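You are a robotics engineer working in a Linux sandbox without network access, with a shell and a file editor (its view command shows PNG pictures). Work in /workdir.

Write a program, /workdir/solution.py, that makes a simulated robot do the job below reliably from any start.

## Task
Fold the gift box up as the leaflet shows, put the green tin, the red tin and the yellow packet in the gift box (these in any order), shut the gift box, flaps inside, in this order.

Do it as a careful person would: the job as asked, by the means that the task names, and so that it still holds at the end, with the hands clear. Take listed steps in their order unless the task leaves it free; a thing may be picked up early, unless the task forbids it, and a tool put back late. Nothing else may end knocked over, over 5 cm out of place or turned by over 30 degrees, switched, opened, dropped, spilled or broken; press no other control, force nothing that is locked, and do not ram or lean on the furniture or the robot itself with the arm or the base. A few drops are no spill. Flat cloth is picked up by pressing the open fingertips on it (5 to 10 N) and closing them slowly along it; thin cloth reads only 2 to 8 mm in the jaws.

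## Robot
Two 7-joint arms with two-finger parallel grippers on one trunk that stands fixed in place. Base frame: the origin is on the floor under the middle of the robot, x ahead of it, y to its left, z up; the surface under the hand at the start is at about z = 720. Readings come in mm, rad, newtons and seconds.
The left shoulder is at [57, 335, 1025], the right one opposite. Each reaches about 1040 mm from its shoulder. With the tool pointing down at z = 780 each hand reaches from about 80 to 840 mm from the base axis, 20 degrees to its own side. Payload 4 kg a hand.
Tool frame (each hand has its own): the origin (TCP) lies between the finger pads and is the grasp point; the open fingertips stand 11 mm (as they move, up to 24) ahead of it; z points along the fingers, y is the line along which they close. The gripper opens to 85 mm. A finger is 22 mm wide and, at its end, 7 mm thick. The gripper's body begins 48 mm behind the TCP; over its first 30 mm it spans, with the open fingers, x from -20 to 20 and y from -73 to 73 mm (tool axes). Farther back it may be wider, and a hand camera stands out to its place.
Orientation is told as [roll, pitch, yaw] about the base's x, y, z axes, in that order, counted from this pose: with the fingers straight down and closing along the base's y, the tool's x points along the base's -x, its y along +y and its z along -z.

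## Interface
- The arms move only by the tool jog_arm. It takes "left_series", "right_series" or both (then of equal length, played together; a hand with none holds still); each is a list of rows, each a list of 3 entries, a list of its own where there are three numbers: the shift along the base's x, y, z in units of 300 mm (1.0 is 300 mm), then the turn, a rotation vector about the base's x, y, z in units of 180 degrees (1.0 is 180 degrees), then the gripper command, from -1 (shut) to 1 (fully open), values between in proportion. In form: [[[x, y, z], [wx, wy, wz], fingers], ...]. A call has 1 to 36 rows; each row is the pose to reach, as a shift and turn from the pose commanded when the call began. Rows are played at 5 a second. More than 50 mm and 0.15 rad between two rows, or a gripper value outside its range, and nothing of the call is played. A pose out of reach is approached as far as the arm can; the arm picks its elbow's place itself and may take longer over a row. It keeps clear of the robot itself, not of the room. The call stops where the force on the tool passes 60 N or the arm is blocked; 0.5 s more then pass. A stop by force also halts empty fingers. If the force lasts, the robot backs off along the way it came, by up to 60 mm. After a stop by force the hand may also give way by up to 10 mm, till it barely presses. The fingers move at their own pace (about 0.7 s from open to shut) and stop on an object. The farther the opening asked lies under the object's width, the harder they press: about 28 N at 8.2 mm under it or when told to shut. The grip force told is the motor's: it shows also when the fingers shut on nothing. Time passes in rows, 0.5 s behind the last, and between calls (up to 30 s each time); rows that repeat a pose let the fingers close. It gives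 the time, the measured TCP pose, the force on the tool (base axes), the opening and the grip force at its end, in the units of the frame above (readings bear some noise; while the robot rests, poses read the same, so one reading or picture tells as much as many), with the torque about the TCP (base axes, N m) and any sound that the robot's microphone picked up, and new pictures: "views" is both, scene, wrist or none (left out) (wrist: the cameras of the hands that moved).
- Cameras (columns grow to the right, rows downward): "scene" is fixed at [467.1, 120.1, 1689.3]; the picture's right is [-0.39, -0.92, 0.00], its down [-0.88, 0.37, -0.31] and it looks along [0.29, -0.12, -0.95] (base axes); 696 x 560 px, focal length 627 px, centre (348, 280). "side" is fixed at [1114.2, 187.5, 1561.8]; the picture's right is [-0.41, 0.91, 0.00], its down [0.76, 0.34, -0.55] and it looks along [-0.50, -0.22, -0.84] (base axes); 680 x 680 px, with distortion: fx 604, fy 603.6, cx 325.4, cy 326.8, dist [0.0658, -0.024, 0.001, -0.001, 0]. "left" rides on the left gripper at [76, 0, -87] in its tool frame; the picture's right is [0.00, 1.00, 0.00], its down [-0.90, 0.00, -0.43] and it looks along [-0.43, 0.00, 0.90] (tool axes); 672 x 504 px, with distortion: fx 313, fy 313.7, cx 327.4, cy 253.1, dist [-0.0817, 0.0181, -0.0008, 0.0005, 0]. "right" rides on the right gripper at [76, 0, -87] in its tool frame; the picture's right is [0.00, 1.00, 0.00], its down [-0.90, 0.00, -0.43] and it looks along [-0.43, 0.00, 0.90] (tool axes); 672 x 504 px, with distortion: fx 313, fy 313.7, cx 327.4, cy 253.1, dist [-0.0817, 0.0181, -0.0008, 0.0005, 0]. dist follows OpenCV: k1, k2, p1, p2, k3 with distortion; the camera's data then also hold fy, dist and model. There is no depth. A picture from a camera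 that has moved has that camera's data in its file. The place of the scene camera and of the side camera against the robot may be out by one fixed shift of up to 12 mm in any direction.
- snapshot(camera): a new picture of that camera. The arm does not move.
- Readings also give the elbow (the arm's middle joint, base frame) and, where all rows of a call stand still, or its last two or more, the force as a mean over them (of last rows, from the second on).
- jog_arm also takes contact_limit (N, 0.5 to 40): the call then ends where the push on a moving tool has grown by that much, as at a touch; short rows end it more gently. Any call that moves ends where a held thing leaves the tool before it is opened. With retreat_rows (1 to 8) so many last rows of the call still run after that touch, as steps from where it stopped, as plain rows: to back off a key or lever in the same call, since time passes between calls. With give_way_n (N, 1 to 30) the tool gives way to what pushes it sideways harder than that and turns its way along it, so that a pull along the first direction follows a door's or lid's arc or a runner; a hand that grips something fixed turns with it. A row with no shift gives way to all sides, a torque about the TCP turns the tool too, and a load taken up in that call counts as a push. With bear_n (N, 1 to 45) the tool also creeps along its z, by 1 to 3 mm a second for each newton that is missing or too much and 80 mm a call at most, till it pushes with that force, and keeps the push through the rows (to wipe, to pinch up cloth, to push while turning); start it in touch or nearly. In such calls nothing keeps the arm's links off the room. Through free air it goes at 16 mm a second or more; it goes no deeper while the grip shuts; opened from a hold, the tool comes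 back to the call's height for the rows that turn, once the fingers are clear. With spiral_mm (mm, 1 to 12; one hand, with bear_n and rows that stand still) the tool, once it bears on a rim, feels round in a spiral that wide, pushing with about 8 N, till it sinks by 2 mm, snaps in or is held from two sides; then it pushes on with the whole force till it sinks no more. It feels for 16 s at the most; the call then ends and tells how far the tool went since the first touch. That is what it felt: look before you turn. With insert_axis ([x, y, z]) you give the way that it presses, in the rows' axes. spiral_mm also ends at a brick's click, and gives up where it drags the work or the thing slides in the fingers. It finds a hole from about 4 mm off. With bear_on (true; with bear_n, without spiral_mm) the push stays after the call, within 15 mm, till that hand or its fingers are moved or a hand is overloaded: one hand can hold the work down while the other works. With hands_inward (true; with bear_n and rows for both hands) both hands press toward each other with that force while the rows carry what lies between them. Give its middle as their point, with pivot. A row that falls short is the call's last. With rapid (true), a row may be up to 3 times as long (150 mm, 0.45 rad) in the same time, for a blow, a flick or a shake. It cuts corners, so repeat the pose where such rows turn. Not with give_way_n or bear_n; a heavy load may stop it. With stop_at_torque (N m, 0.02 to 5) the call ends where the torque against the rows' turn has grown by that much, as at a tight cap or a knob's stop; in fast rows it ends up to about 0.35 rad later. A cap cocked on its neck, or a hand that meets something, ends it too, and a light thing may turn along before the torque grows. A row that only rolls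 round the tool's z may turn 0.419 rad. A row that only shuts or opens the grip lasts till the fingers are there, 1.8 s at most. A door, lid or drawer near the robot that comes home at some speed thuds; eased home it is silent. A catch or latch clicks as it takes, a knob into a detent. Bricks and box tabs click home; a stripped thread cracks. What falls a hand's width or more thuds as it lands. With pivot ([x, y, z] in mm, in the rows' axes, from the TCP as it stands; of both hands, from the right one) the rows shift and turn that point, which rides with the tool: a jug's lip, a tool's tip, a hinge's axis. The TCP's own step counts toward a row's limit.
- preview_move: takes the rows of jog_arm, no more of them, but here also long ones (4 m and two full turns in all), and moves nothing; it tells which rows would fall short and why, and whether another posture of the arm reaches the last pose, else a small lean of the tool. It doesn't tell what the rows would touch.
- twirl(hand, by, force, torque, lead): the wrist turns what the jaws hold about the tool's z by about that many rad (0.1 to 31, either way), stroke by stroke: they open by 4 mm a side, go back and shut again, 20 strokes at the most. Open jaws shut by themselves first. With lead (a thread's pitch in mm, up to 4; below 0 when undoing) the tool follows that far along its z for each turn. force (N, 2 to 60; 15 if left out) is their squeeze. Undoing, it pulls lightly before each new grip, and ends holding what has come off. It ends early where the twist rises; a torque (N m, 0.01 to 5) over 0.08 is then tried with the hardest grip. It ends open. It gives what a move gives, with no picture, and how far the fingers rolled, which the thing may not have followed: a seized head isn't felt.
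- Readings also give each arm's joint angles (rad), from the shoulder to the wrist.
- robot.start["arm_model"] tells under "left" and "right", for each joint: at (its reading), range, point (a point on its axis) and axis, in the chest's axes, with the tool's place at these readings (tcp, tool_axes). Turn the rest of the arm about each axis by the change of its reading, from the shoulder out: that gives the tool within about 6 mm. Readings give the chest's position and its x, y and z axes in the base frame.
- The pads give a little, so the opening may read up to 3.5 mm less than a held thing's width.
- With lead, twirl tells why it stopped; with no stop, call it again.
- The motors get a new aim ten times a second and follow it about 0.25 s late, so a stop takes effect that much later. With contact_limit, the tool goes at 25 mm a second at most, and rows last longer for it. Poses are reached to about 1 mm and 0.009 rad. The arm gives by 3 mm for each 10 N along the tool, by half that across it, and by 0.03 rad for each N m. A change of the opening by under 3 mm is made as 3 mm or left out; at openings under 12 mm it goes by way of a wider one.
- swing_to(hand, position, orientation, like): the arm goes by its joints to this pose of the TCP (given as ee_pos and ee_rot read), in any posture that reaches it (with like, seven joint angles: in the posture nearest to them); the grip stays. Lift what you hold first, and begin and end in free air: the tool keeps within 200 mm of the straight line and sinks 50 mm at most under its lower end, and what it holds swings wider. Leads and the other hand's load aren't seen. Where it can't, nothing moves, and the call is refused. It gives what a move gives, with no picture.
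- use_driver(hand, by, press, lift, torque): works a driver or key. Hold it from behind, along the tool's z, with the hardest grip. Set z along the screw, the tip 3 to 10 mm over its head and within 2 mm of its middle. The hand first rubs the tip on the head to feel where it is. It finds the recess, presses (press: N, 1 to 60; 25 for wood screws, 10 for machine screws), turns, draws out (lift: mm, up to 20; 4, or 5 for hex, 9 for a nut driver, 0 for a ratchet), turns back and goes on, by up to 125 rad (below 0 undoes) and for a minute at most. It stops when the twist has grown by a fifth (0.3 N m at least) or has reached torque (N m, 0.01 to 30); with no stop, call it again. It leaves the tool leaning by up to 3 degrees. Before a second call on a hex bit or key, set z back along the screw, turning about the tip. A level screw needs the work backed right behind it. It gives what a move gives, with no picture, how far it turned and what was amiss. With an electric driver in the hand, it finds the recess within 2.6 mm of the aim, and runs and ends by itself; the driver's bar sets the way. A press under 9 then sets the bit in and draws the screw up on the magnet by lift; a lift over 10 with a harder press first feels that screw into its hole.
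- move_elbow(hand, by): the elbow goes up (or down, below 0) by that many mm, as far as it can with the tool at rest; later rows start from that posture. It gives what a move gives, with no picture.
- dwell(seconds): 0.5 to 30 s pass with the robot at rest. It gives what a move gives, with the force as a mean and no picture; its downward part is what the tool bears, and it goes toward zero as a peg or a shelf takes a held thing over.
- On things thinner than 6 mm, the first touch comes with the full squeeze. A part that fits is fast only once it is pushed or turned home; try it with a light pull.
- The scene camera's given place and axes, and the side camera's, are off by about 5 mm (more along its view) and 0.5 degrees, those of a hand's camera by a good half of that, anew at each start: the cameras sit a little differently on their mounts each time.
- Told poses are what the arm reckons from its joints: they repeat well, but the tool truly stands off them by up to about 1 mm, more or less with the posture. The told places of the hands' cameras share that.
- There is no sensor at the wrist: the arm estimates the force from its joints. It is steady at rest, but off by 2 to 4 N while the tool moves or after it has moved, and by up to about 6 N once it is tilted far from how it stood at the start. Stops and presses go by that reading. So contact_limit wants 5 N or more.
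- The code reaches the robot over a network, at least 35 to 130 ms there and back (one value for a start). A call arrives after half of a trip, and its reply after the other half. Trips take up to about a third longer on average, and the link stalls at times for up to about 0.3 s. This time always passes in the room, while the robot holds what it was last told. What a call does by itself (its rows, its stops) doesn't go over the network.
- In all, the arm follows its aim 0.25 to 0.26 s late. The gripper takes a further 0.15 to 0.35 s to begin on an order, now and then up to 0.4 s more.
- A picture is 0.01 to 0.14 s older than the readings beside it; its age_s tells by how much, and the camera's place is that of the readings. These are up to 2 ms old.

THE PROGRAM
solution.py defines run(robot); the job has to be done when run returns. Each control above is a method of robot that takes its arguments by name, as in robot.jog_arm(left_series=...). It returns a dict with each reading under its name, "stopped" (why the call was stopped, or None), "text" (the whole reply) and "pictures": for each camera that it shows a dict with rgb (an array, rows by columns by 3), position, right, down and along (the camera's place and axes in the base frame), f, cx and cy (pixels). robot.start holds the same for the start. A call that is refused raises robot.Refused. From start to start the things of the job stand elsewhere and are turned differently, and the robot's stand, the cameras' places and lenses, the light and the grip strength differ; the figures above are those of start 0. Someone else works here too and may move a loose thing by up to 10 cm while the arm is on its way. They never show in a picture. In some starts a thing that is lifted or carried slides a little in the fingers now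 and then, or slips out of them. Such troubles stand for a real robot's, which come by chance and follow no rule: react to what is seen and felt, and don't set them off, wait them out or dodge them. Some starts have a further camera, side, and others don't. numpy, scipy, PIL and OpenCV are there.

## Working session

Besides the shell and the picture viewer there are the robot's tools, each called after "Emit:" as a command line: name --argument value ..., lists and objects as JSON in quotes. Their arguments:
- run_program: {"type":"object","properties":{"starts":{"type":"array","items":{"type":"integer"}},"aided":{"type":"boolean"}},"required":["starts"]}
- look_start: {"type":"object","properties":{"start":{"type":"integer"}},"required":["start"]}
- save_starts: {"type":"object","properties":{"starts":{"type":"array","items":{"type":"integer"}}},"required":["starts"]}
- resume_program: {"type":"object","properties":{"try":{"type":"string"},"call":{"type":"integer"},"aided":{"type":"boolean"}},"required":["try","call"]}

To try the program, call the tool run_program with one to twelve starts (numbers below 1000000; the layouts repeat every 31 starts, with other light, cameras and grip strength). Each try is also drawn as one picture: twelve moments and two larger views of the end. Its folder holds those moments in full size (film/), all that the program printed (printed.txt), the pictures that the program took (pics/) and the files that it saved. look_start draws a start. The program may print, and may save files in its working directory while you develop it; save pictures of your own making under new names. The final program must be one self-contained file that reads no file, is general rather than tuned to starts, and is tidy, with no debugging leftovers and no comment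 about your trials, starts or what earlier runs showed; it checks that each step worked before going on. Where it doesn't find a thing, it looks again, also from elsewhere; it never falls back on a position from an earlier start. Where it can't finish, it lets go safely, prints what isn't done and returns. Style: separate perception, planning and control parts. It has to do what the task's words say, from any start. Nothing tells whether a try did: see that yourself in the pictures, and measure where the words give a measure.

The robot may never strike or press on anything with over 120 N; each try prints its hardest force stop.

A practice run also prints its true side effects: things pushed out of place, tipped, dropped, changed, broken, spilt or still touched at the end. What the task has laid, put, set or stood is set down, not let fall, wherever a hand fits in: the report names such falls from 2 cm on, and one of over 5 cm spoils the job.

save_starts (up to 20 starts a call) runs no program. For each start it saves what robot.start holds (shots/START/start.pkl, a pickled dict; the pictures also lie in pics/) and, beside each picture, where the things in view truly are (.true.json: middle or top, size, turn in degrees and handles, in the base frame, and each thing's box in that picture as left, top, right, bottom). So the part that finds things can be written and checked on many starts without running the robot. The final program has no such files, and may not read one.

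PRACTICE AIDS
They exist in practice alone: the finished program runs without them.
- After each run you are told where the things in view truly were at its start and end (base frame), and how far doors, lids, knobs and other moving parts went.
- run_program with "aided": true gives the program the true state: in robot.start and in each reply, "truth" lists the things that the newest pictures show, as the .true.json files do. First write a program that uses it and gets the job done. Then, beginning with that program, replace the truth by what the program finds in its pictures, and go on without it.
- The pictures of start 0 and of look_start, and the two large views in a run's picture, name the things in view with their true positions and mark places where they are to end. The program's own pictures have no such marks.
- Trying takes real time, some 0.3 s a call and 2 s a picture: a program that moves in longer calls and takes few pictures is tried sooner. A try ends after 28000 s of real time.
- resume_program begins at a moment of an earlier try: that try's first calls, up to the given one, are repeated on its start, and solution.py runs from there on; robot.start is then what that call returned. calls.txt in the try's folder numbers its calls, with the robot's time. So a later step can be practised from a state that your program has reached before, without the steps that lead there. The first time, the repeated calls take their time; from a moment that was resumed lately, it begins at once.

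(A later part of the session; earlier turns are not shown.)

```bash
cd /workdir && sed -n 960,1355p core.py; cat dev/harness.py dev/full_aided.py
```

```text
    def rise(self, hand):
        if self.aim[hand][0][2] < TRAVEL - 1:
            self.move({hand: [above(hand, self.aim[hand])]})

    def swing(self, hand, position, rot):
        """Goes by the joints to a pose, into a posture that suits it."""
        orientation = Rotation.from_matrix(rot @ TOOL_DOWN).as_euler("xyz")
        try:
            self.note(self.robot.swing_to(hand=hand, position=position.tolist(), orientation=orientation.tolist(),
                                          like=self.arms[hand].posture(position, rot).tolist()))
        except self.robot.Refused as refusal:
            raise Trouble(str(refusal))
        if self.reading["stopped"]:
            self.aim[hand] = (*self.measured(hand), self.aim[hand][2])
            raise Trouble(self.reading["stopped"])
        self.aim[hand] = (position, rot, self.aim[hand][2])

    def straight_way(self, hand, goal):
        """The joint angles in which a straight move to goal would end, or None if that way isn't free."""
        arm, joints = self.arms[hand], vec(*self.reading[hand + "_joint angles"])
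        body = balls(other(hand), self.aim[other(hand)])
        for step in self.rows(hand, [goal], 50, 0.25):
            joints, miss = arm.solve(*step[:2], joints, 0)
            if miss > 1 or abs(arm.strain(joints)).max() > 0.97 or clearance(balls(hand, step), body) < 25:
                return None
        return joints

    def hover(self, hand, goal):
        """Rises, travels and stops above a pose."""
        self.rise(hand)
        goal = above(hand, goal)
        joints = self.straight_way(hand, goal)
        if joints is not None and abs(joints - self.arms[hand].posture(*goal[:2])).max() < 0.5:
            self.move({hand: [goal]})
            return
        try:
            self.swing(hand, *goal[:2])
        except Trouble:
            self.park(hand)
            self.swing(hand, *goal[:2])
        self.aim[hand] = goal

    def park(self, hand):
        self.rise(hand)
        goal = parked(hand, self.aim[hand])
        if np.linalg.norm(goal[0] - self.aim[hand][0]) < 10:
            return
        if self.straight_way(hand, goal) is None:
            self.swing(hand, *goal[:2])
        else:
            self.move({hand: [goal]})

    def withdraw(self, hand, wider):
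        """Comes off whatever the hand touches, wherever it stands."""
        position, rot = self.measured(hand)
        width = min(self.opening(hand) + wider, 85)
        if position[2] < TRAVEL - 20:
            self.move({hand: [(position, rot, width)] * 4 + [(position - 30 * rot[:, 2] + 30 * UP, rot, width)]}, step=15)
        self.park(hand)


class Folder:
    """The hand movements that fold the box."""

    def __init__(self, hands, look):
        self.hands = hands
        self.look = look
        self.held = None

    def hold(self, hand, touch, newtons=34):
        """Presses the card straight down with shut fingers."""
        self.held = (hand, touch)
        self.hands.move({hand: [raised(touch, 70), raised(touch, 8)]})
        self.hands.press(hand, raised(touch, -0.45 * newtons), newtons, self.hands.force(hand))

    def let_go(self):
        if self.held:
            hand = self.held[0]
            self.hands.park(other(hand))
            now = (*self.hands.measured(hand), self.hands.aim[hand][2])
            self.hands.move({hand: [raised(now, 2), raised(now, 12), raised(now, 70)]})
            self.held = None
            self.hands.rise(hand)

    def back_off(self):
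        """Takes both hands away after a mishap, the working one first."""
        holder, self.held = self.held[0] if self.held else None, None
        for hand in 2 * sorted(HANDS, key=lambda hand: hand == holder):
            try:
                self.hands.withdraw(hand, 0 if hand == holder else 20)
            except Trouble:
                pass

    def pick_edge(self, hand, plan):
        """Takes a flat edge up on a finger, pushing it hard enough to keep it there. Returns the way on."""
        if plan.found() > 16:
            return plan.arc(max(plan.found() - 15, plan.first()), plan.angle)
        hands, inward = self.hands, plan.PRELOAD
        hands.move({hand: [plan.at_edge(-8, plan.ON_TABLE)]}, step=4)
        rest = hands.force(hand)
        hands.move({hand: [plan.at_edge(inward, plan.ON_TABLE)]}, step=4)
        inward += np.clip(0.5 * (12 - (hands.force(hand) - rest) @ plan.out), -2, 6)
        hands.move({hand: plan.hand_over(inward)})
        inward += np.clip(0.5 * (9 - (hands.force(hand) - rest) @ plan.out), 0, 4)
        shift = (plan.PRELOAD - inward) * plan.out
        return [(position + shift, *rest) for position, *rest in plan.bend()]

    def choose(self, box, plans, spots, held=None):
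        return share_work(self.hands.arms, plans(box), [box.point(*spot, HALF) for spot in spots], held)

    def take_places(self, plans, spots, keep=False):
        """One hand holds the box at one of the spots, the other goes to begin one of the plans. Returns the latter two."""
        hands = self.hands
        box = self.look()
        _, rank, hand, touch = self.choose(box, plans, spots, self.held if keep else None)
        if touch is None:
            raise Trouble("there is no way to hold the box while folding it")
        if not self.held or touch is not self.held[1]:
            self.let_go()
            hands.park(hand)
            hands.hover(other(hand), touch)
            self.hold(other(hand), touch)
        hands.hover(hand, plans(box)[rank].entry())
        plan = plans(self.look())[rank]
        hands.move({hand: [raised(plan.entry(), 70)] * 3 + [plan.entry()]})
        return hand, plan

    def fold(self, plans, spots, seconds=12, keep=False):
        """Bends a crease, keeps it bent for some seconds so that it sets, and lets it spring back."""
        hands = self.hands
        hand, plan = self.take_places(plans, spots, keep)
        hands.move({hand: self.pick_edge(hand, plan) if isinstance(plan, Raising) else plan.bend()}, spin=0.08)
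        hands.wait(seconds)
        self.report('bent')
        hands.move({hand: plan.release()})
        hands.rise(hand)

    def draw_nearer(self, x):
        """Pushes the flat blank toward the robot till its base is at x."""
        hands, hand = self.hands, "right"
        self.let_go()
        hands.park(other(hand))
        box = self.look()
        distance = (x - box.x) / box.way(1, 0)[0]
        for lean, camera in product((10, 20, 30), (1, -1)):
            plan = Drawing(box, camera, lean)
            if distance > 15 and within_reach(hand, hands.arms[hand], plan.push(distance)):
                hands.hover(hand, plan.entry())
                plan = Drawing(self.look(), camera, lean)
                hands.move({hand: [raised(plan.entry(), 70)] * 3 + [plan.entry()]})
                hands.move({hand: plan.push(distance)}, step=10)
                hands.rise(hand)
                return

    def fold_side(self, name, nearest=None):
        """If the blank lies too far off for a firm hold, it is first drawn nearer, up to x = nearest."""
        def plans(box):
            return [Raising(box, name, 156, offset, pitch) for pitch in (20, 5, -5) for offset in (0, -35, 35)]

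        sign = 1 if name.startswith("near") else -1
        spots = [("base", u * sign, v) for u in (-15, -45) for v in (0, -40, 40)]
        if nearest and self.choose(self.look(), plans, spots)[0] < 35:
            self.draw_nearer(nearest)
        self.fold(plans, spots)

    def fold_ear(self, name):
        u = -30 if name.startswith("near") else 30
        spots = [("base", u, 0), ("base", u, -40)] if "back" in name else [("base", u, 30), ("base", u, -10), ("base", 1.6 * u, -40)]
        self.fold(lambda box: [Tucking(box, name, camera) for camera in (1, -1)], spots, 10, True)

    def curl_front(self):
        self.fold(lambda box: [Curling(box, pitch, camera) for camera in (1, -1) for pitch in (20, 30)], [("base", 0, 35)], 8)

    def lift_front(self):
        self.fold(lambda box: [Lifting(box, camera, lean) for lean in (0, 15, 30) for camera in (1, -1)], [("base", 0, 35)], 5, True)

    def roll_front(self):
        """Rolls the inner wall over and presses its tabs home."""
        hands = self.hands
        hand, plan = self.take_places(lambda box: [Rolling(box, lean) for lean in (0, 15, 30)], [("base", 0, 35)], True)
        rest = hands.force(hand)
        hands.move({hand: plan.bend()}, spin=0.08)
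        self.report('rolled')
        for height in (5, 10):
            if hands.opening(hand) > 12:
                hands.move({hand: [plan.astride(height, 0)] * 3})
        hands.move({hand: plan.lean_over()}, spin=0.08)
        hands.press(hand, plan.pressed(-12), 32, rest)
        self.report('pressed')
        hands.move({hand: plan.release()})
        hands.rise(hand)

    def fold_wing(self, name):
        u = -25 if name.startswith("near") else 25
        self.fold(lambda box: [Raising(box, name, 168, 0, pitch) for pitch in (20, 5, -5)],
                  [("lid", u, 205), ("lid", 1.8 * u, 190), ("lid", 1.8 * u, 160)])

    def fold_flap(self):
        self.fold(lambda box: [Raising(box, "flap", 100, 0, pitch) for pitch in (20, 5, -5)],
                  [("lid", 0, 170), ("lid", 0, 150)])

    def erect_back(self):
        self.fold(lambda box: [Erecting(box)], [("base", 0, 0), ("base", 0, -20)], 6)

    def slide(self, hand, name, goal, camera):
        """Pinches a standing wall and slides the box to goal."""
        hands = self.hands

        def pinch(box, width):
            origin, up, normal = box.crease(name)
            side = np.cross(normal, up) * np.sign(np.cross(normal, up) @ camera)
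            return pose(origin + 26 * up, np.column_stack([side, np.cross(-up, side), -up]), width)

        self.let_go()
        hands.park(other(hand))
        hands.hover(hand, pinch(self.look(), 50))
        box = self.look()
        hands.move({hand: [raised(pinch(box, 50), 60), pinch(box, 50)]})
        hands.move({hand: [pinch(box, w) for w in (35, 20, 8, 0, 0, 0, 0)]})
        swing = wrap(goal.yaw - box.yaw)
        stages = [Box(box.x + k * (goal.x - box.x), box.y + (k if goal.y > box.y else min(1, 2 * k)) * (goal.y - box.y),
                      box.yaw + k * swing, box.angles) for k in np.linspace(0, 1, 11)]
        hands.move({hand: [pinch(stage, 0) for stage in stages]}, step=20)
        hands.move({hand: [pinch(stages[-1], w) for w in (0, 20, 30, 30, 30)] + [raised(pinch(stages[-1], 30), 60)]})
        hands.rise(hand)

    def shut(self):
        hands = self.hands
        self.let_go()
        hands.park("right")
        hands.hover("left", Shutting(self.look(), 0).on_wall())
        plan = Shutting(self.look(), 0)
        self.hold("left", plan.on_wall(), 20)
        hands.hover("right", plan.entry())
        hands.move({"right": plan.bring_over()}, spin=0.08)
        self.report('over')
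        hands.move({"left": plan.to_flap(hands.measured("left"))})
        self.held = None
        for k, stage in enumerate(plan.tuck()):
            hands.move(stage)
            if k in (3, 4): self.report('tuck')
        hands.move({"left": plan.off_flap()})
        hands.move(plan.press_home(), step=20)
        hands.wait(10)
        self.report('home')
        hands.move({"right": plan.right_off()})
        hands.move({"left": plan.left_off()}, step=10)
        for hand in HANDS:
            hands.rise(hand)

    def report(self, tag):
        pass


class Packer:
    """The left hand's movements that fill the box."""

    HAND = "left"
    SLOTS = {"green tin": (-43, 39), "red tin": (-43, -23), "yellow packet": (30, 2)}
    LANDING = (5, 2)

    def __init__(self, hands, eyes):
        self.hands, self.eyes = hands, eyes

    def first_within_reach(self, plans):
        arm = self.hands.arms[self.HAND]
        return next((plan for plan in plans if within_reach(self.HAND, arm, plan.outline())), None)

    def carrying(self, item, box):
        spot = self.LANDING if item.round else self.SLOTS[item.name]
        sides = [item.position - SHOULDER[self.HAND]] if item.round else [item.long, -item.long]
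        return self.first_within_reach(Carrying(item, box, spot, side, lean) for lean in range(0, 31, 5) for side in sides)

    def nudging(self, item, box):
        goal = box.floor(*self.SLOTS[item.name])
        return self.first_within_reach(Nudging(item, goal, 1, -lean) for lean in range(0, 26, 5))

    def drawing(self, item, box):
        """Draws an item that is out of reach toward the shoulder, along its short side."""
        way = np.cross(UP, item.long)
        offset = (SHOULDER[self.HAND] - item.position) * vec(1, 1, 0)
        way = way * np.sign(way @ offset)
        goal = item.position + way * (np.linalg.norm(offset) - 670) / max(way @ unit(offset), 0.7)
        return self.first_within_reach(Nudging(item, goal, -1, lean) for lean in range(10, 51, 5))

    def choose(self, item, box):
        """The next move for an item, or None once it lies in its place."""
        u, v, _ = box.local(item.position)
        if abs(u) < 86 and abs(v) < 76:
            return self.nudging(item, box) if np.hypot(*(vec(u, v) - self.SLOTS[item.name])) > 8 else None
        plan = self.carrying(item, box) or self.drawing(item, box)
        if not plan:
            raise Trouble(f"the {item.name} is out of reach")
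        return plan

    def carry(self, plan):
        hands, hand = self.hands, self.HAND
        hands.move({hand: plan.grasp()})
        self.report('grasped')
        if abs(hands.opening(hand) - plan.item.width) > 6:
            hands.move({hand: [plan.entry()] * 3})
        elif hands.move({hand: plan.carry()}, step=25, may_stop=True) and hands.move({hand: plan.lower()}, step=12, may_stop=True):
            self.report('set down')
            hands.move({hand: plan.release()})

    def nudge(self, plan):
        self.hands.move({self.HAND: plan.push()}, step=8)
        self.report('pushed')
        self.hands.move({self.HAND: plan.release()})

    def pack(self, name):
        hands, hand = self.hands, self.HAND
        hands.park(other(hand))
        for _ in range(8):
            plan = self.choose(*self.eyes.item(name))
            if not plan:
                return
            hands.hover(hand, plan.entry())
            again = self.choose(*self.eyes.item(name))
            if type(again) is not type(plan) or np.linalg.norm(again.entry()[0] - plan.entry()[0]) > 25:
                continue
            hands.move({hand: [raised(again.entry(), 65)] * 2})
            if hands.move({hand: [again.entry()]}, step=12, may_stop=True):
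                (self.carry if isinstance(again, Carrying) else self.nudge)(again)
            hands.rise(hand)
        raise Trouble(f"the {name} is not in its place")

    def report(self, tag):
        pass


class Job:
    """The steps of the job in their order, each with its check."""

    TRIES = 4

    def __init__(self, hands, eyes):
        self.hands, self.eyes = hands, eyes
        self.folder, self.packer = Folder(hands, eyes.box), Packer(hands, eyes)

    def achieve(self, what, done, action, *arguments):
        for _ in range(self.TRIES):
            self.eyes.tag = what
            try:
                action(*arguments)
            except Trouble as trouble:
                print(f"{what}: {trouble}")
                self.folder.back_off()
            self.eyes.tag = 'after ' + what
            ok = done(self.eyes.box())
            self.report(what, ok)
            if ok:
                return
        raise Trouble(f"could not {what}")

    def bend(self, name, least, action, *arguments):
        self.achieve(f"fold the {name}", lambda box: box.angles[name] > least, action, *arguments)

    def slide(self, hand, name, goal, camera):
        self.achieve("slide the box", lambda box: np.hypot(box.x - goal.x, box.y - goal.y) < 15 and abs(wrap(box.yaw - goal.yaw)) < 6,
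                     self.folder.slide, hand, name, goal, camera)

    def fold_sides(self, place):
        self.bend("near side", 84, self.folder.fold_side, "near side", place.x)
        self.slide("right", "near side", place, Y)
        self.bend("far side", 84, self.folder.fold_side, "far side")
        for name in ("near back ear", "far back ear", "far front ear", "near front ear"):
            self.bend(name, 78, self.folder.fold_ear, name)

    def fold_front(self):
        def total(box, *names):
            return sum(box.angles[name] for name in names)

        self.achieve("raise the inner wall", lambda box: total(box, "front", "top", "inner") > 50, self.folder.curl_front)
        self.bend("front", 18, self.folder.lift_front)
        self.achieve("lock the front wall", lambda box: box.angles["front"] > 80 and total(box, "top", "inner") > 165,
                     self.folder.roll_front)

    def fold_lid(self, place):
        self.slide("left", "front", place, -X)
        for name in ("near wing", "far wing"):
            self.bend(name, 86, self.folder.fold_wing, name)
        self.bend("flap", 45, self.folder.fold_flap)
        self.bend("back", 22, self.folder.erect_back)
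        self.folder.let_go()

    def fill(self):
        for name in Item.SIZES:
            self.eyes.tag = name
            self.packer.pack(name)

    def shut(self):
        self.achieve("shut the lid", lambda box: box.angles["back"] + box.angles["lid"] > 172, self.folder.shut)

    def report(self, what, ok):
        pass
import sys; sys.path.insert(0,'/workdir')
import numpy as np, core
from core import *
NAMES={'right side':'near side','left side':'far side','right back ear':'near back ear','left back ear':'far back ear','right front ear':'near front ear','left front ear':'far front ear','front wall':'front','wall top':'top','inner wall':'inner','back wall':'back','lid':'lid','lid flap':'flap','right lid wing':'near wing','left lid wing':'far wing'}
SH={v:''.join(w[0] for w in v.split()).upper() if ' ' in v else v for v in NAMES.values()}
class Spy:
    """counts calls and collects truth"""
    def __init__(s,robot,n0=0):
        s._r=robot; s.start=robot.start; s.Refused=robot.Refused; s.n=n0; s.truth={}; s.fresh=set(); s.take(robot.start)
    def take(s,r):
        if r.get('truth'):
            for x in r['truth']: s.truth[x['name']]=x; s.fresh.add(x['name'])
    def __getattr__(s,k):
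        f=getattr(s._r,k)
        def g(**a):
            s.n+=1; r=f(**a); s.take(r)
            if k!='snapshot' and 'left_ee_pos' in r:
                fm=lambda v:','.join(f'{x:.1f}' for x in v)
                who=' '.join(f"{h[0].upper()}x{len(a[h+'_series'])}" for h in HANDS if h+'_series' in a) or a.get('hand','')
                with open('log.txt','a') as o: o.write(f"[{s.n}] t={r['time_s']:.1f} {k} {who} "+' '.join(f"| {h[0]} p={fm(r[h+'_ee_pos'])} F={fm(r[h+'_contact_force'])} w={r[h+'_width']:.1f}/{r[h+'_grasp_force']:.0f}" for h in HANDS)+f" {(r.get('stopped') or '')[:90]}\n")
            for l in r['text'].split('\n'):
                if 'sound' in l or 'click' in l or 'thud' in l: print(f'[{s.n}]',l[:100])
            if r.get('stopped'): print(f'[{s.n}] STOP',r['stopped'][:110])
            return r
        return g
    def box(s,snap=True,cams=('scene','side')):
        if snap:
            s.fresh=set()
            for c in cams:
                if c!='side' or s.side: s.snapshot(camera=c)
        b=s.truth['gift box']
        return Box(b['centre'][0],b['centre'][1],b['yaw'],{v:s.truth['gift box '+k]['now'] for k,v in NAMES.items() if 'gift box '+k in s.truth})
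    side=True; brief=True
    def show(s,tag,hands=None,snap=True,cams=('scene','side')):
        b=s.box(snap,cams); f=lambda v:','.join(f'{x:.0f}' for x in v)
        print(f"[{s.n}] {tag}:",f"{b.x:.0f},{b.y:.0f},{b.yaw:.0f} t"+str(s.truth["gift box"]["tilt"]),' '.join(f"{SH[v]}={b.angles[v]:.0f}{'' if 'gift box '+k in s.fresh else '?'}" for k,v in NAMES.items() if abs(b.angles[v])>1 and not (s.brief and ('side' in v or 'ear' in v.split()) and abs(b.angles[v]-90)<3.5)),
              *([f"| {h[0]} F={f(hands.force(h))} e={f(hands.measured(h)[0]-hands.aim[h][0])} w={hands.opening(h):.0f}/{hands.reading[h+'_grasp_force']:.0f}" for h in HANDS] if hands else []))
        return b

class TrueEyes:
    """truth instead of perception; records every look"""
    def __init__(s,spy,hands,save=True): s.spy=spy; s.hands=hands; s.k=0; s.save=save; s.tag=''
    def shoot(s):
        import pickle
        s.spy.fresh=set(); pics={}
        for c in ('scene','side','left','right'):
            if c in s.spy.start.get('pictures',{}) or c!='side' or s.spy.side:
                try: p=s.spy.snapshot(camera=c)['pictures'][c]
                except s.spy.Refused: s.spy.side=False; continue
                pics[c]={k:v for k,v in p.items() if k!='rgb'}; pics[c]['call']=s.spy.n
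        if s.save:
            rd={k:v for k,v in s.hands.reading.items() if k not in('pictures','truth')}
            pickle.dump(dict(pics=pics,reading=rd,truth=dict(s.spy.truth),fresh=s.spy.fresh,tag=s.tag),open(f'look{s.spy.n:04d}.pkl','wb'))
        s.k+=1
    def box(s):
        s.shoot(); return s.spy.box(False)
    def item(s,name):
        b=s.box(); t=s.spy.truth[name]
        return Item(name,vec(*t['centre'][:2],t['foot_top_z'][0]),t['yaw']),b
    def items_line(s):
        b=s.spy.box(False)
        return ' '.join('%s(%.0f,%.0f,%.0f y%.0f t%s)'%(n[0],*b.local(vec(*t['centre'][:2],t['foot_top_z'][0])),t['yaw']-b.yaw,t['tilt']) for n in Item.SIZES for t in [s.spy.truth.get(n)] if t)
import sys,json; sys.path.insert(0,'/workdir/dev')
from harness import *
def logp(*a):
    with open('log.txt','a') as o: o.write('# '+' '.join(map(str,a))+'\n')
core.print=logp
def layout(spy):
    import clear
    b=spy.truth['gift box']['centre']
    return min(range(31),key=lambda s:np.hypot(clear.tbox(s).x-b[0],clear.tbox(s).y-b[1]))
def setup(robot,n0=0):
    import harness
    spy=Spy(robot,n0); hands=Hands(spy); eyes=TrueEyes(spy,hands); job=Job(hands,eyes)
    harness.print=logp
    def rep(what,ok):
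        spy.show(f"{what} {ok} t={hands.reading['time_s']:.0f}",snap=False)
        if not ok: print(f'[{spy.n}] RETRY',what)
    job.report=rep
    job.folder.report=lambda tag: spy.show('   '+tag,hands,cams=('scene',))
    job.packer.report=lambda tag: None
    return spy,hands,eyes,job
def run(robot):
    spy,hands,eyes,job=setup(robot)
    try:
        eyes.tag='start'; box=eyes.box(); edge=json.load(open('/workdir/dev/edges.json'))[str(layout(spy))]
        for k in (1,-1):
            for hand,v in (('right',200),('left',-130)):
                hands.hover(hand,pose(box.floor(0,v),tool(box.way(k,0)),85))
            eyes.tag='survey'; eyes.shoot()
        A,B=work_places(edge,[Item(n,vec(*spy.truth[n]['centre']),0) for n in Item.SIZES])
        job.fold_sides(A); job.fold_front(); job.fold_lid(B); job.fill(); logp(eyes.items_line()); job.shut()
        for h in HANDS: hands.park(h)
        hands.wait(20); eyes.tag='end'; b=eyes.box(); print('DONE',b.angles['back'],b.angles['lid'],b.angles['flap'],eyes.items_line())
    except Trouble as e:
        print('TROUBLE',eyes.tag,e); eyes.shoot(); spy.show('end',hands,snap=False)
```

```bash
cd /workdir && grep -n '^#' runs/053_start8/log.txt | cut -c1-220 | sed -n 1,200p | grep -v 'STOP' | tail -62
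```

```text
7:# share 48 (0, 'left') 20
8:# share 48 (0, 'left') 20
21:# [43]    bent: 503,-244,-179 t0 NS=149 NBE=-38 NFE=-38 | l F=-6,-6,8 e=-4,-4,4 w=39/3 | r F=1,-2,29 e=6,2,17 w=0/29
27:# [51] fold the near side True t=73: 504,-244,-179 t0 NBE=-19 NFE=-19
37:# [72] slide the box True t=101: 470,-260,-180 t0 NBE=-19 NFE=-19
38:# share 48 (0, 'right') 20
52:# [94]    bent: 470,-261,-180 t0 FS=148 NBE=-19 FBE=-32 NFE=-19 FFE=-32 | l F=-1,-3,31 e=4,-6,26 w=0/28 | r F=6,-0,9 e=4,-0,5 w=40/1
55:# [100] fold the far side True t=157: 470,-261,-180 t0 NBE=-19 FBE=-15 NFE=-19 FFE=-16
56:# share 46 (0, 'right') 20
70:# [122]    bent: 470,-261,180 t0 NBE=150 FBE=-15 NFE=-19 FFE=-15 | l F=-0,-3,30 e=6,-8,27 w=0/28 | r F=1,-1,1 e=0,-0,0 w=28/0
73:# [128] fold the near back ear True t=207: 470,-261,-180 t0 FBE=-15 NFE=-19 FFE=-15
74:# share 46 (0, 'right') 20
87:# [149]    bent: 471,-262,-180 t0 FBE=149 NFE=-19 FFE=-15 | l F=-0,1,31 e=3,-8,26 w=0/29 | r F=2,-1,-1 e=0,-0,0 w=28/1
90:# [155] fold the far back ear True t=259: 471,-262,180 t0 NFE=-19 FFE=-15
91:# share 28 (0, 'right') 20
105:# [177]    bent: 472,-263,-180 t0 NFE=-19 FFE=150 | l F=-0,-2,31 e=4,-8,28 w=0/29 | r F=1,-0,1 e=-0,0,0 w=27/1
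108:# [183] fold the far front ear True t=305: 472,-263,-180 t0 NFE=-19
109:# share 21 (1, 'left') 20
122:# [204]    bent: 472,-263,-180 t0 NFE=150 | l F=1,-2,-1 e=-1,0,1 w=28/1 | r F=-1,-1,32 e=4,1,16 w=0/29
125:# [210] fold the near front ear True t=358: 472,-263,-180 t0 
126:# share 48 (2, 'left') 10
141:# [233]    bent: 474,-270,180 t0 front=27 top=94 inner=9 | l F=3,4,1 e=3,3,2 w=40/1 | r F=0,-11,34 e=6,-6,16 w=0/29
144:# [239] raise the inner wall True t=404: 474,-270,180 t0 front=12 top=54 inner=3
145:# share 38 (4, 'left') 20
157:# [259]    bent: 474,-269,180 t0 front=53 top=55 inner=3 | l F=-1,-1,-1 e=1,1,0 w=3/34 | r F=0,0,32 e=5,1,14 w=0/29
160:# [265] fold the front True t=441: 474,-270,180 t0 front=28 top=54 inner=3
161:# share 24 (0, 'left') 30
172:# [284]    rolled: 474,-267,-179 t0 front=81 top=30 inner=98 | l F=5,-15,-7 e=-2,-8,-1 w=49/33 | r F=-2,3,37 e=0,3,15 w=0/29
179:# [291]    pressed: 464,-260,-173 t0 front=80 top=31 inner=97 | l F=1,-0,27 e=-0,-7,21 w=51/39 | r F=-7,8,36 e=-4,8,15 w=0/29
182:# lock the front wall: stopped in row 6 (right hand): the force on the tool passed its limit at 67 N (the readings are from after the stop); the commanded pose is now the measured one
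189:# [302] lock the front wall False t=503: 461,-279,-172 t0 front=49? top=25? inner=62? NW=1
190:# share 27 (2, 'left') 30
199:# [319]    rolled: 461,-279,-172 t0 front=90 top=66 inner=114 NW=1? | l F=3,-2,4 e=1,0,1 w=9/19 | r F=1,-2,32 e=4,0,15 w=0/28
204:# [323] heard: click, click
205:# [324]    pressed: 460,-279,-172 t0 front=90 top=81 inner=99 NW=1? | l F=3,-4,28 e=0,-6,20 w=10/39 | r F=0,-2,31 e=4,1,15 w=0/29
208:# [330] lock the front wall True t=544: 459,-279,-171 t0 front=90 top=78 inner=101 lid=-1 NW=1?
219:# [352] slide the box True t=574: 470,-119,180 t0 front=90 top=77 inner=102 lid=-1? NW=1?
220:# share 27 (1, 'right') 38
234:# [374]    bent: 471,-122,-180 t0 front=90? top=77 inner=102 | l F=0,-2,29 e=9,-7,27 w=0/31 | r F=2,-3,0 e=-0,0,0 w=40/0
237:# [380] fold the near wing False t=632: 471,-122,-180 t0 front=90? top=77 inner=102
238:# share 27 (1, 'right') 38
255:# [405]    bent: 471,-124,-179 t0 front=90? top=77 inner=102 | l F=1,-3,26 e=9,-8,27 w=0/31 | r F=0,0,1 e=-0,0,1 w=40/0
258:# [411] fold the near wing False t=708: 471,-124,-179 t0 front=90? top=77 inner=102
259:# share 28 (1, 'right') 38
276:# [436]    bent: 476,-124,-178 t0 front=90? top=77 inner=102 NW=165 | l F=3,-4,26 e=11,-6,28 w=0/32 | r F=1,-1,4 e=0,1,0 w=39/1
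279:# [442] fold the near wing True t=785: 475,-124,-178 t0 front=90? top=77 inner=102 NW=99
280:# share 45 (0, 'right') 20
298:# [468]    bent: 476,-126,-179 t0 front=90? top=77 inner=102 NW=99 FW=160 | l F=1,-1,28 e=5,-7,28 w=0/29 | r F=4,0,3 e=1,0,1 w=39/0
301:# [474] fold the far wing True t=858: 476,-126,-179 t0 front=90? top=77 inner=102 NW=99 FW=96
302:# share 49 (0, 'right') 20
319:# [499]    bent: 477,-127,-179 t0 front=90? top=77 inner=102 flap=99 NW=99 FW=96 | l F=-1,-1,28 e=5,-8,28 w=0/29 | r F=1,-4,-2 e=-1,-1,-0 w=39/0
322:# [505] fold the flap True t=918: 477,-127,-179 t0 front=90? top=77 inner=102 flap=58 NW=99 FW=96
323:# share 47 (0, 'right') 20
336:# [526]    bent: 478,-127,-179 t0 front=90 top=77 inner=102 back=84 lid=13 flap=74 NW=99? FW=96? | l F=-1,-5,28 e=4,-7,20 w=0/28 | r F=3,-0,0 e=-0,-1,1 w=39/0
339:# [532] fold the back True t=951: 478,-127,-179 t0 front=90 top=77 inner=102 back=38 flap=58 NW=99 FW=96?
379:# g(-43,40,0 y273 t0) r(-43,-23,0 y269 t0) y(29,2,0 y180 t0)
386:# [638]    over: 478,-127,-179 t0 front=90 top=77 inner=102 back=90 lid=48 flap=58 NW=99 FW=96 | l F=-2,-1,20 e=3,-2,13 w=0/29 | r F=3,-4,1 e=1,-1,-0 w=64/0
392:# [644]    tuck: 478,-128,-179 t0 front=90 top=76 inner=102 back=85 lid=70 flap=105 NW=98 FW=96 | l F=1,0,1 e=0,2,0 w=0/28 | r F=2,-8,-1 e=1,-2,-0 w=60/3
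394:# [646]    tuck: 478,-128,-179 t0 front=90 top=76 inner=102 back=86 lid=74 flap=109 NW=98 FW=95 | l F=1,2,1 e=0,2,-0 w=0/29 | r F=2,-7,-1 e=1,-2,-1 w=60/2
400:# [652]    home: 478,-126,-179 t0 front=90 top=76 inner=102 back=88 lid=93 flap=87 NW=98 FW=95 | l F=0,-2,-0 e=0,0,0 w=0/29 | r F=1,-1,-1 e=1,-0,-1 w=54/0
405:# [660] shut the lid True t=1094: 478,-126,-179 t0 front=90 top=76 inner=102 back=88 lid=93 flap=87 NW=98 FW=95
```

```bash
cd /workdir && sed -n 220,279p runs/053_start8/log.txt | cut -c1-200; echo; grep -n -A17 'fold the flap\|slide the box True' runs/053_start1/log.txt | sed -n 19,40p | cut -c1-200
```

```text
# share 27 (1, 'right') 38
[357] t=584.9 swing_to left | l p=498.2,-309.3,909.3 F=1.1,-2.1,-0.5 w=30.4/0 | r p=380.7,-560.6,980.0 F=0.4,0.3,-0.8 w=0.0/25 
[358] t=586.6 jog_arm Lx5 | l p=498.2,-309.4,754.4 F=0.7,-1.1,-1.3 w=0.0/31 | r p=380.7,-560.5,980.1 F=0.0,0.5,-0.7 w=0.0/26 
[359] t=588.0 jog_arm Lx4 | l p=498.9,-311.1,743.8 F=-3.1,1.8,16.0 w=0.0/31 | r p=380.4,-560.3,980.3 F=0.0,0.4,-0.7 w=0.0/26 
[360] t=589.0 jog_arm Lx2 | l p=498.8,-311.0,743.7 F=-3.9,3.3,26.3 w=0.0/31 | r p=380.4,-560.3,980.4 F=0.0,0.5,-0.7 w=0.0/25 
[361] t=589.8 jog_arm Lx1 | l p=498.7,-310.9,743.6 F=-1.8,-0.7,28.2 w=0.0/32 | r p=380.4,-560.4,980.4 F=0.0,0.5,-0.7 w=0.0/26 
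[362] t=590.6 jog_arm Lx1 | l p=498.6,-310.9,743.5 F=-1.3,0.0,30.2 w=0.0/32 | r p=380.4,-560.3,980.4 F=0.0,0.5,-0.7 w=0.0/25 
[363] t=599.9 swing_to right | l p=498.7,-311.0,743.5 F=-1.2,-0.3,30.0 w=0.0/32 | r p=321.2,-333.4,910.0 F=0.7,-1.8,-0.1 w=0.0/26 
[368] t=602.4 jog_arm Rx7 | l p=498.7,-311.0,743.5 F=-0.9,-0.9,29.4 w=0.0/31 | r p=322.8,-334.8,750.5 F=2.1,-1.0,0.7 w=39.9/0 
[369] t=603.6 jog_arm Rx3 | l p=498.7,-311.0,743.5 F=-1.1,-0.3,30.0 w=0.0/31 | r p=322.1,-334.5,741.2 F=2.0,-1.5,1.9 w=39.9/0 
[370] t=605.0 jog_arm Rx4 | l p=498.7,-311.1,743.5 F=-0.7,-0.6,29.6 w=0.0/31 | r p=325.2,-335.5,742.0 F=-16.4,0.0,8.8 w=39.9/0 
[371] t=607.6 jog_arm Rx10 | l p=498.8,-311.1,743.5 F=-1.1,-0.5,29.9 w=0.0/31 | r p=334.3,-340.6,747.8 F=-6.0,-1.5,1.7 w=39.9/0 
[372] t=614.6 jog_arm Rx32 | l p=499.9,-311.6,743.5 F=0.5,-1.7,29.1 w=0.0/31 | r p=409.9,-336.5,752.1 F=2.1,-2.7,0.3 w=39.9/0 
[373] t=627.2 dwell  | l p=499.9,-311.6,743.5 F=0.4,-1.8,28.9 w=0.0/31 | r p=410.1,-336.5,752.4 F=2.1,-2.7,0.3 w=39.9/0 
# [374]    bent: 471,-122,-180 t0 front=90? top=77 inner=102 | l F=0,-2,29 e=9,-7,27 w=0/31 | r F=2,-3,0 e=-0,0,0 w=40/0
[375] t=630.3 jog_arm Rx12 | l p=499.9,-311.6,743.5 F=0.3,-1.7,29.3 w=0.0/31 | r p=363.2,-337.2,812.6 F=-0.5,-2.5,-0.9 w=39.9/0 
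[376] t=631.5 jog_arm Rx3 | l p=499.9,-311.6,743.5 F=0.4,-1.6,29.6 w=0.0/31 | r p=363.7,-336.6,909.8 F=-0.1,-2.5,0.0 w=39.9/0 
# [380] fold the near wing False t=632: 471,-122,-180 t0 front=90? top=77 inner=102
# share 27 (1, 'right') 38
[385] t=650.0 swing_to right | l p=499.9,-311.7,743.5 F=0.6,-2.1,28.8 w=0.0/31 | r p=380.1,-559.8,980.2 F=1.2,-0.8,0.6 w=39.9/0 
[386] t=651.4 jog_arm Lx4 | l p=499.7,-311.6,812.9 F=2.1,-1.2,-2.0 w=0.0/31 | r p=380.5,-560.1,979.8 F=1.3,-1.0,0.6 w=39.9/0 
[387] t=652.6 jog_arm Lx3 | l p=500.0,-312.0,909.5 F=-1.2,-1.8,-2.4 w=0.0/31 | r p=380.5,-560.1,979.8 F=1.3,-1.0,0.6 w=39.9/0 
[388] t=653.6 jog_arm Lx1 | l p=498.6,-312.9,909.4 F=1.1,-1.9,-2.7 w=0.0/31 | r p=380.5,-560.1,979.8 F=1.3,-1.1,0.5 w=39.9/0 
[389] t=655.9 jog_arm Lx5 | l p=498.8,-312.9,754.9 F=1.2,-3.7,-2.2 w=0.0/31 | r p=380.5,-560.1,979.8 F=1.3,-1.1,0.8 w=39.9/0 
[390] t=657.3 jog_arm Lx4 | l p=499.7,-314.3,743.7 F=-3.8,1.9,12.4 w=0.0/31 | r p=380.2,-559.9,980.1 F=1.3,-1.1,0.7 w=39.9/0 
[391] t=658.3 jog_arm Lx2 | l p=499.5,-314.0,743.5 F=-2.4,-1.4,20.0 w=0.0/31 | r p=380.1,-559.9,980.1 F=1.3,-1.0,0.8 w=39.9/0 
[392] t=659.3 jog_arm Lx2 | l p=499.3,-313.9,743.3 F=-3.0,0.2,29.2 w=0.0/31 | r p=380.0,-559.8,980.2 F=1.3,-1.0,0.7 w=39.9/0 
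[393] t=660.1 jog_arm Lx1 | l p=499.3,-313.9,743.3 F=-0.4,-3.9,26.3 w=0.0/32 | r p=380.1,-559.9,980.1 F=1.3,-1.0,0.7 w=39.9/0 
[394] t=676.9 swing_to right | l p=499.2,-313.8,743.3 F=-0.5,-3.8,26.5 w=0.0/32 | r p=322.5,-336.3,909.4 F=1.9,-2.9,0.3 w=39.9/0 
[399] t=679.3 jog_arm Rx7 | l p=499.2,-313.8,743.3 F=-0.4,-4.1,26.0 w=0.0/32 | r p=323.9,-336.5,751.1 F=0.2,-1.2,2.0 w=39.9/0 
[400] t=680.5 jog_arm Rx3 | l p=499.2,-313.8,743.3 F=-0.5,-3.6,26.4 w=0.0/31 | r p=324.0,-337.2,741.6 F=0.5,-0.8,1.4 w=39.9/0 
[401] t=681.9 jog_arm Rx4 | l p=499.4,-313.9,743.3 F=0.0,-4.2,25.8 w=0.0/31 | r p=325.4,-336.7,741.9 F=-17.6,-1.7,9.3 w=39.9/0 
[402] t=684.5 jog_arm Rx10 | l p=499.5,-313.9,743.3 F=-0.4,-3.5,26.4 w=0.0/31 | r p=336.6,-342.4,748.0 F=-3.2,-1.8,0.8 w=39.9/0 
[403] t=691.5 jog_arm Rx32 | l p=500.6,-314.1,743.4 F=1.5,-3.3,26.2 w=0.0/31 | r p=413.3,-338.7,752.5 F=0.3,0.1,0.6 w=39.9/0 
[404] t=704.1 dwell  | l p=500.5,-314.0,743.4 F=1.4,-3.2,26.1 w=0.0/31 | r p=413.3,-338.8,752.8 F=0.4,0.1,0.6 w=39.9/0 
# [405]    bent: 471,-124,-179 t0 front=90? top=77 inner=102 | l F=1,-3,26 e=9,-8,27 w=0/31 | r F=0,0,1 e=-0,0,1 w=40/0
[406] t=707.2 jog_arm Rx12 | l p=500.4,-314.0,743.4 F=1.3,-2.4,26.8 w=0.0/31 | r p=364.4,-338.5,812.7 F=2.1,-0.7,0.0 w=39.9/0 
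[407] t=708.4 jog_arm Rx3 | l p=500.4,-314.0,743.4 F=1.4,-2.9,26.5 w=0.0/31 | r p=364.7,-338.6,910.4 F=0.7,-2.2,0.0 w=39.9/0 
# [411] fold the near wing False t=708: 471,-124,-179 t0 front=90? top=77 inner=102
# share 28 (1, 'right') 38
[416] t=727.0 swing_to right | l p=500.2,-313.9,743.4 F=1.4,-2.9,26.6 w=0.0/32 | r p=379.8,-560.0,979.6 F=2.0,-0.3,1.4 w=39.9/0 
[417] t=728.3 jog_arm Lx4 | l p=499.7,-313.4,812.7 F=-1.6,-1.0,-2.8 w=0.0/31 | r p=380.2,-560.3,979.4 F=1.8,-0.1,1.1 w=39.9/0 
[418] t=729.5 jog_arm Lx3 | l p=499.7,-313.9,909.9 F=1.2,-1.7,-2.5 w=0.0/31 | r p=380.2,-560.3,979.4 F=1.7,-0.2,1.1 w=39.9/0 
[419] t=730.4 jog_arm Lx1 | l p=501.6,-314.2,909.6 F=1.0,-1.1,-0.6 w=0.0/32 | r p=380.2,-560.3,979.4 F=1.8,-0.1,0.9 w=39.9/0 
[420] t=732.1 jog_arm Lx5 | l p=501.7,-314.1,754.7 F=2.1,-1.0,-1.5 w=0.0/31 | r p=380.1,-560.3,979.5 F=1.5,0.0,1.4 w=39.9/0 
[421] t=733.5 jog_arm Lx4 | l p=502.9,-316.0,743.8 F=-1.1,3.7,12.0 w=0.0/31 | r p=379.8,-560.1,979.7 F=1.6,0.0,1.4 w=39.9/0 
[422] t=734.5 jog_arm Lx2 | l p=502.8,-315.8,743.5 F=-3.4,3.5,22.5 w=0.0/31 | r p=379.7,-560.0,979.8 F=1.5,0.0,1.4 w=39.9/0 
[423] t=735.5 jog_arm Lx2 | l p=502.7,-315.6,743.4 F=-0.4,0.7,25.3 w=0.0/32 | r p=379.7,-560.0,979.8 F=1.5,0.0,1.4 w=39.9/0 
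[424] t=736.3 jog_arm Lx1 | l p=502.6,-315.6,743.4 F=0.3,-0.3,25.9 w=0.0/31 | r p=379.7,-560.1,979.8 F=1.5,0.0,1.4 w=39.9/0 
[425] t=753.1 swing_to right | l p=502.7,-315.5,743.4 F=0.6,-0.4,25.9 w=0.0/32 | r p=326.3,-340.7,909.6 F=1.3,-0.7,0.5 w=39.9/0 
[430] t=755.5 jog_arm Rx7 | l p=502.7,-315.6,743.4 F=0.9,-0.1,25.6 w=0.0/32 | r p=327.2,-341.4,750.7 F=2.3,-0.7,1.4 w=39.9/0 
[431] t=756.8 jog_arm Rx3 | l p=502.7,-315.6,743.4 F=0.7,0.6,26.0 w=0.0/31 | r p=328.1,-341.7,742.3 F=3.0,-1.5,4.7 w=39.9/0 
[432] t=758.1 jog_arm Rx4 | l p=502.7,-315.6,743.4 F=1.0,0.0,25.6 w=0.0/31 | r p=335.7,-341.5,742.7 F=-10.6,1.2,8.0 w=40.3/1 
[433] t=760.8 jog_arm Rx10 | l p=502.8,-315.6,743.4 F=0.8,0.6,25.8 w=0.0/31 | r p=339.5,-346.3,746.8 F=-7.2,-1.0,-0.9 w=39.9/0 
[434] t=767.8 jog_arm Rx32 | l p=508.0,-314.9,743.5 F=3.2,-3.9,26.2 w=0.0/31 | r p=416.0,-341.2,752.9 F=0.7,-0.6,4.3 w=39.3/1 
[435] t=780.4 dwell  | l p=507.8,-314.9,743.5 F=2.8,-3.6,26.5 w=0.0/32 | r p=416.0,-341.2,752.6 F=0.9,-0.7,3.8 w=39.3/1 
# [436]    bent: 476,-124,-178 t0 front=90? top=77 inner=102 NW=165 | l F=3,-4,26 e=11,-6,28 w=0/32 | r F=1,-1,4 e=0,1,0 w=39/1
[437] t=783.6 jog_arm Rx12 | l p=507.8,-314.9,743.5 F=2.9,-3.4,26.8 w=0.0/31 | r p=367.7,-343.1,812.4 F=1.8,-2.0,0.3 w=38.9/0 
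[438] t=784.8 jog_arm Rx3 | l p=507.8,-314.9,743.5 F=3.3,-4.2,26.0 w=0.0/32 | r p=368.6,-342.9,910.1 F=-0.5,-0.2,0.4 w=38.9/0 
# [442] fold the near wing True t=785: 475,-124,-178 t0 front=90? top=77 inner=102 NW=99

--
192:# [318] slide the box True t=569: 528,-69,180 t0 front=90 top=86 inner=93
193-# share 27 (1, 'right') 38
194-[323] t=579.4 swing_to left | l p=555.9,-259.4,909.1 F=-2.5,1.2,-1.1 w=30.4/0 | r p=380.3,-560.0,980.0 F=1.5,0.4,-0.8 w=0.0/30 
195-[324] t=580.9 jog_arm Lx5 | l p=556.1,-259.8,756.2 F=-2.6,-2.2,-0.2 w=0.0/35 | r p=380.3,-560.0,980.0 F=2.0,0.3,-0.9 w=0.0/31 
196-[325] t=582.3 jog_arm Lx4 | l p=556.6,-260.8,743.9 F=-6.3,5.1,15.1 w=0.0/35 | r p=380.0,-559.8,980.2 F=1.8,0.5,-0.9 w=0.0/31 
197-[326] t=583.2 jog_arm Lx2 | l p=556.4,-260.5,743.7 F=-4.2,1.6,24.9 w=0.0/34 | r p=379.8,-559.8,980.3 F=2.0,0.4,-0.7 w=0.0/31 
198-[327] t=584.0 jog_arm Lx1 | l p=556.3,-260.4,743.6 F=-4.3,-1.0,29.1 w=0.0/35 | r p=379.8,-559.8,980.4 F=1.9,0.4,-0.8 w=0.0/31 
199-[328] t=584.8 jog_arm Lx1 | l p=556.3,-260.4,743.6 F=-4.3,0.2,30.1 w=0.0/35 | r p=379.9,-559.8,980.5 F=1.9,0.1,-0.7 w=0.0/31 
200-[329] t=594.8 swing_to right | l p=556.4,-260.4,743.6 F=-4.1,0.2,29.7 w=0.0/34 | r p=378.9,-283.2,910.6 F=1.3,-1.2,-0.7 w=0.0/31 
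201-[334] t=597.8 jog_arm Rx7 | l p=556.5,-260.3,743.6 F=-4.1,0.2,29.8 w=0.0/34 | r p=379.7,-285.4,750.4 F=-1.3,-1.6,0.4 w=40.0/0 
202-[335] t=598.9 jog_arm Rx3 | l p=556.5,-260.3,743.6 F=-4.2,0.1,29.7 w=0.0/34 | r p=380.2,-285.7,741.5 F=0.8,-1.2,0.1 w=40.0/0 
203-[336] t=600.3 jog_arm Rx4 | l p=556.5,-260.3,743.6 F=-3.8,-0.1,29.4 w=0.0/34 | r p=388.6,-285.4,741.0 F=-11.7,0.9,3.8 w=40.0/0 
204-[337] t=602.8 jog_arm Rx10 | l p=556.8,-260.3,743.6 F=-3.7,-0.2,29.4 w=0.0/34 | r p=392.6,-290.3,746.4 F=-9.0,1.9,-0.2 w=39.6/0 
205-[338] t=609.8 jog_arm Rx32 | l p=561.5,-259.3,743.4 F=0.2,-2.9,27.3 w=0.0/34 | r p=469.5,-286.7,753.3 F=-1.7,-0.9,2.3 w=40.0/1 
206-[339] t=622.4 dwell  | l p=561.5,-259.2,743.4 F=-0.2,-2.4,27.8 w=0.0/35 | r p=469.6,-286.7,753.0 F=-1.3,-0.9,1.8 w=40.0/1 
207-# [340]    bent: 531,-70,-179 t0 front=90? top=86 inner=93 NW=163 | l F=-0,-2,28 e=10,-6,27 w=0/35 | r F=-1,-1,2 e=1,0,1 w=40/1
208-[341] t=625.5 jog_arm Rx12 | l p=561.5,-259.2,743.4 F=-0.2,-2.0,27.8 w=0.0/34 | r p=420.8,-286.9,812.3 F=-0.3,0.6,0.7 w=40.0/0 
209-[342] t=626.7 jog_arm Rx3 | l p=561.5,-259.2,743.4 F=-0.2,-2.2,27.7 w=0.0/34 | r p=420.6,-286.7,909.9 F=-2.3,0.0,0.0 w=40.0/0 
--
252:# [408] fold the flap True t=752: 533,-71,-179 t0 front=90 top=86 inner=93 flap=58 NW=98 FW=96
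253-# share 47 (0, 'right') 20
```

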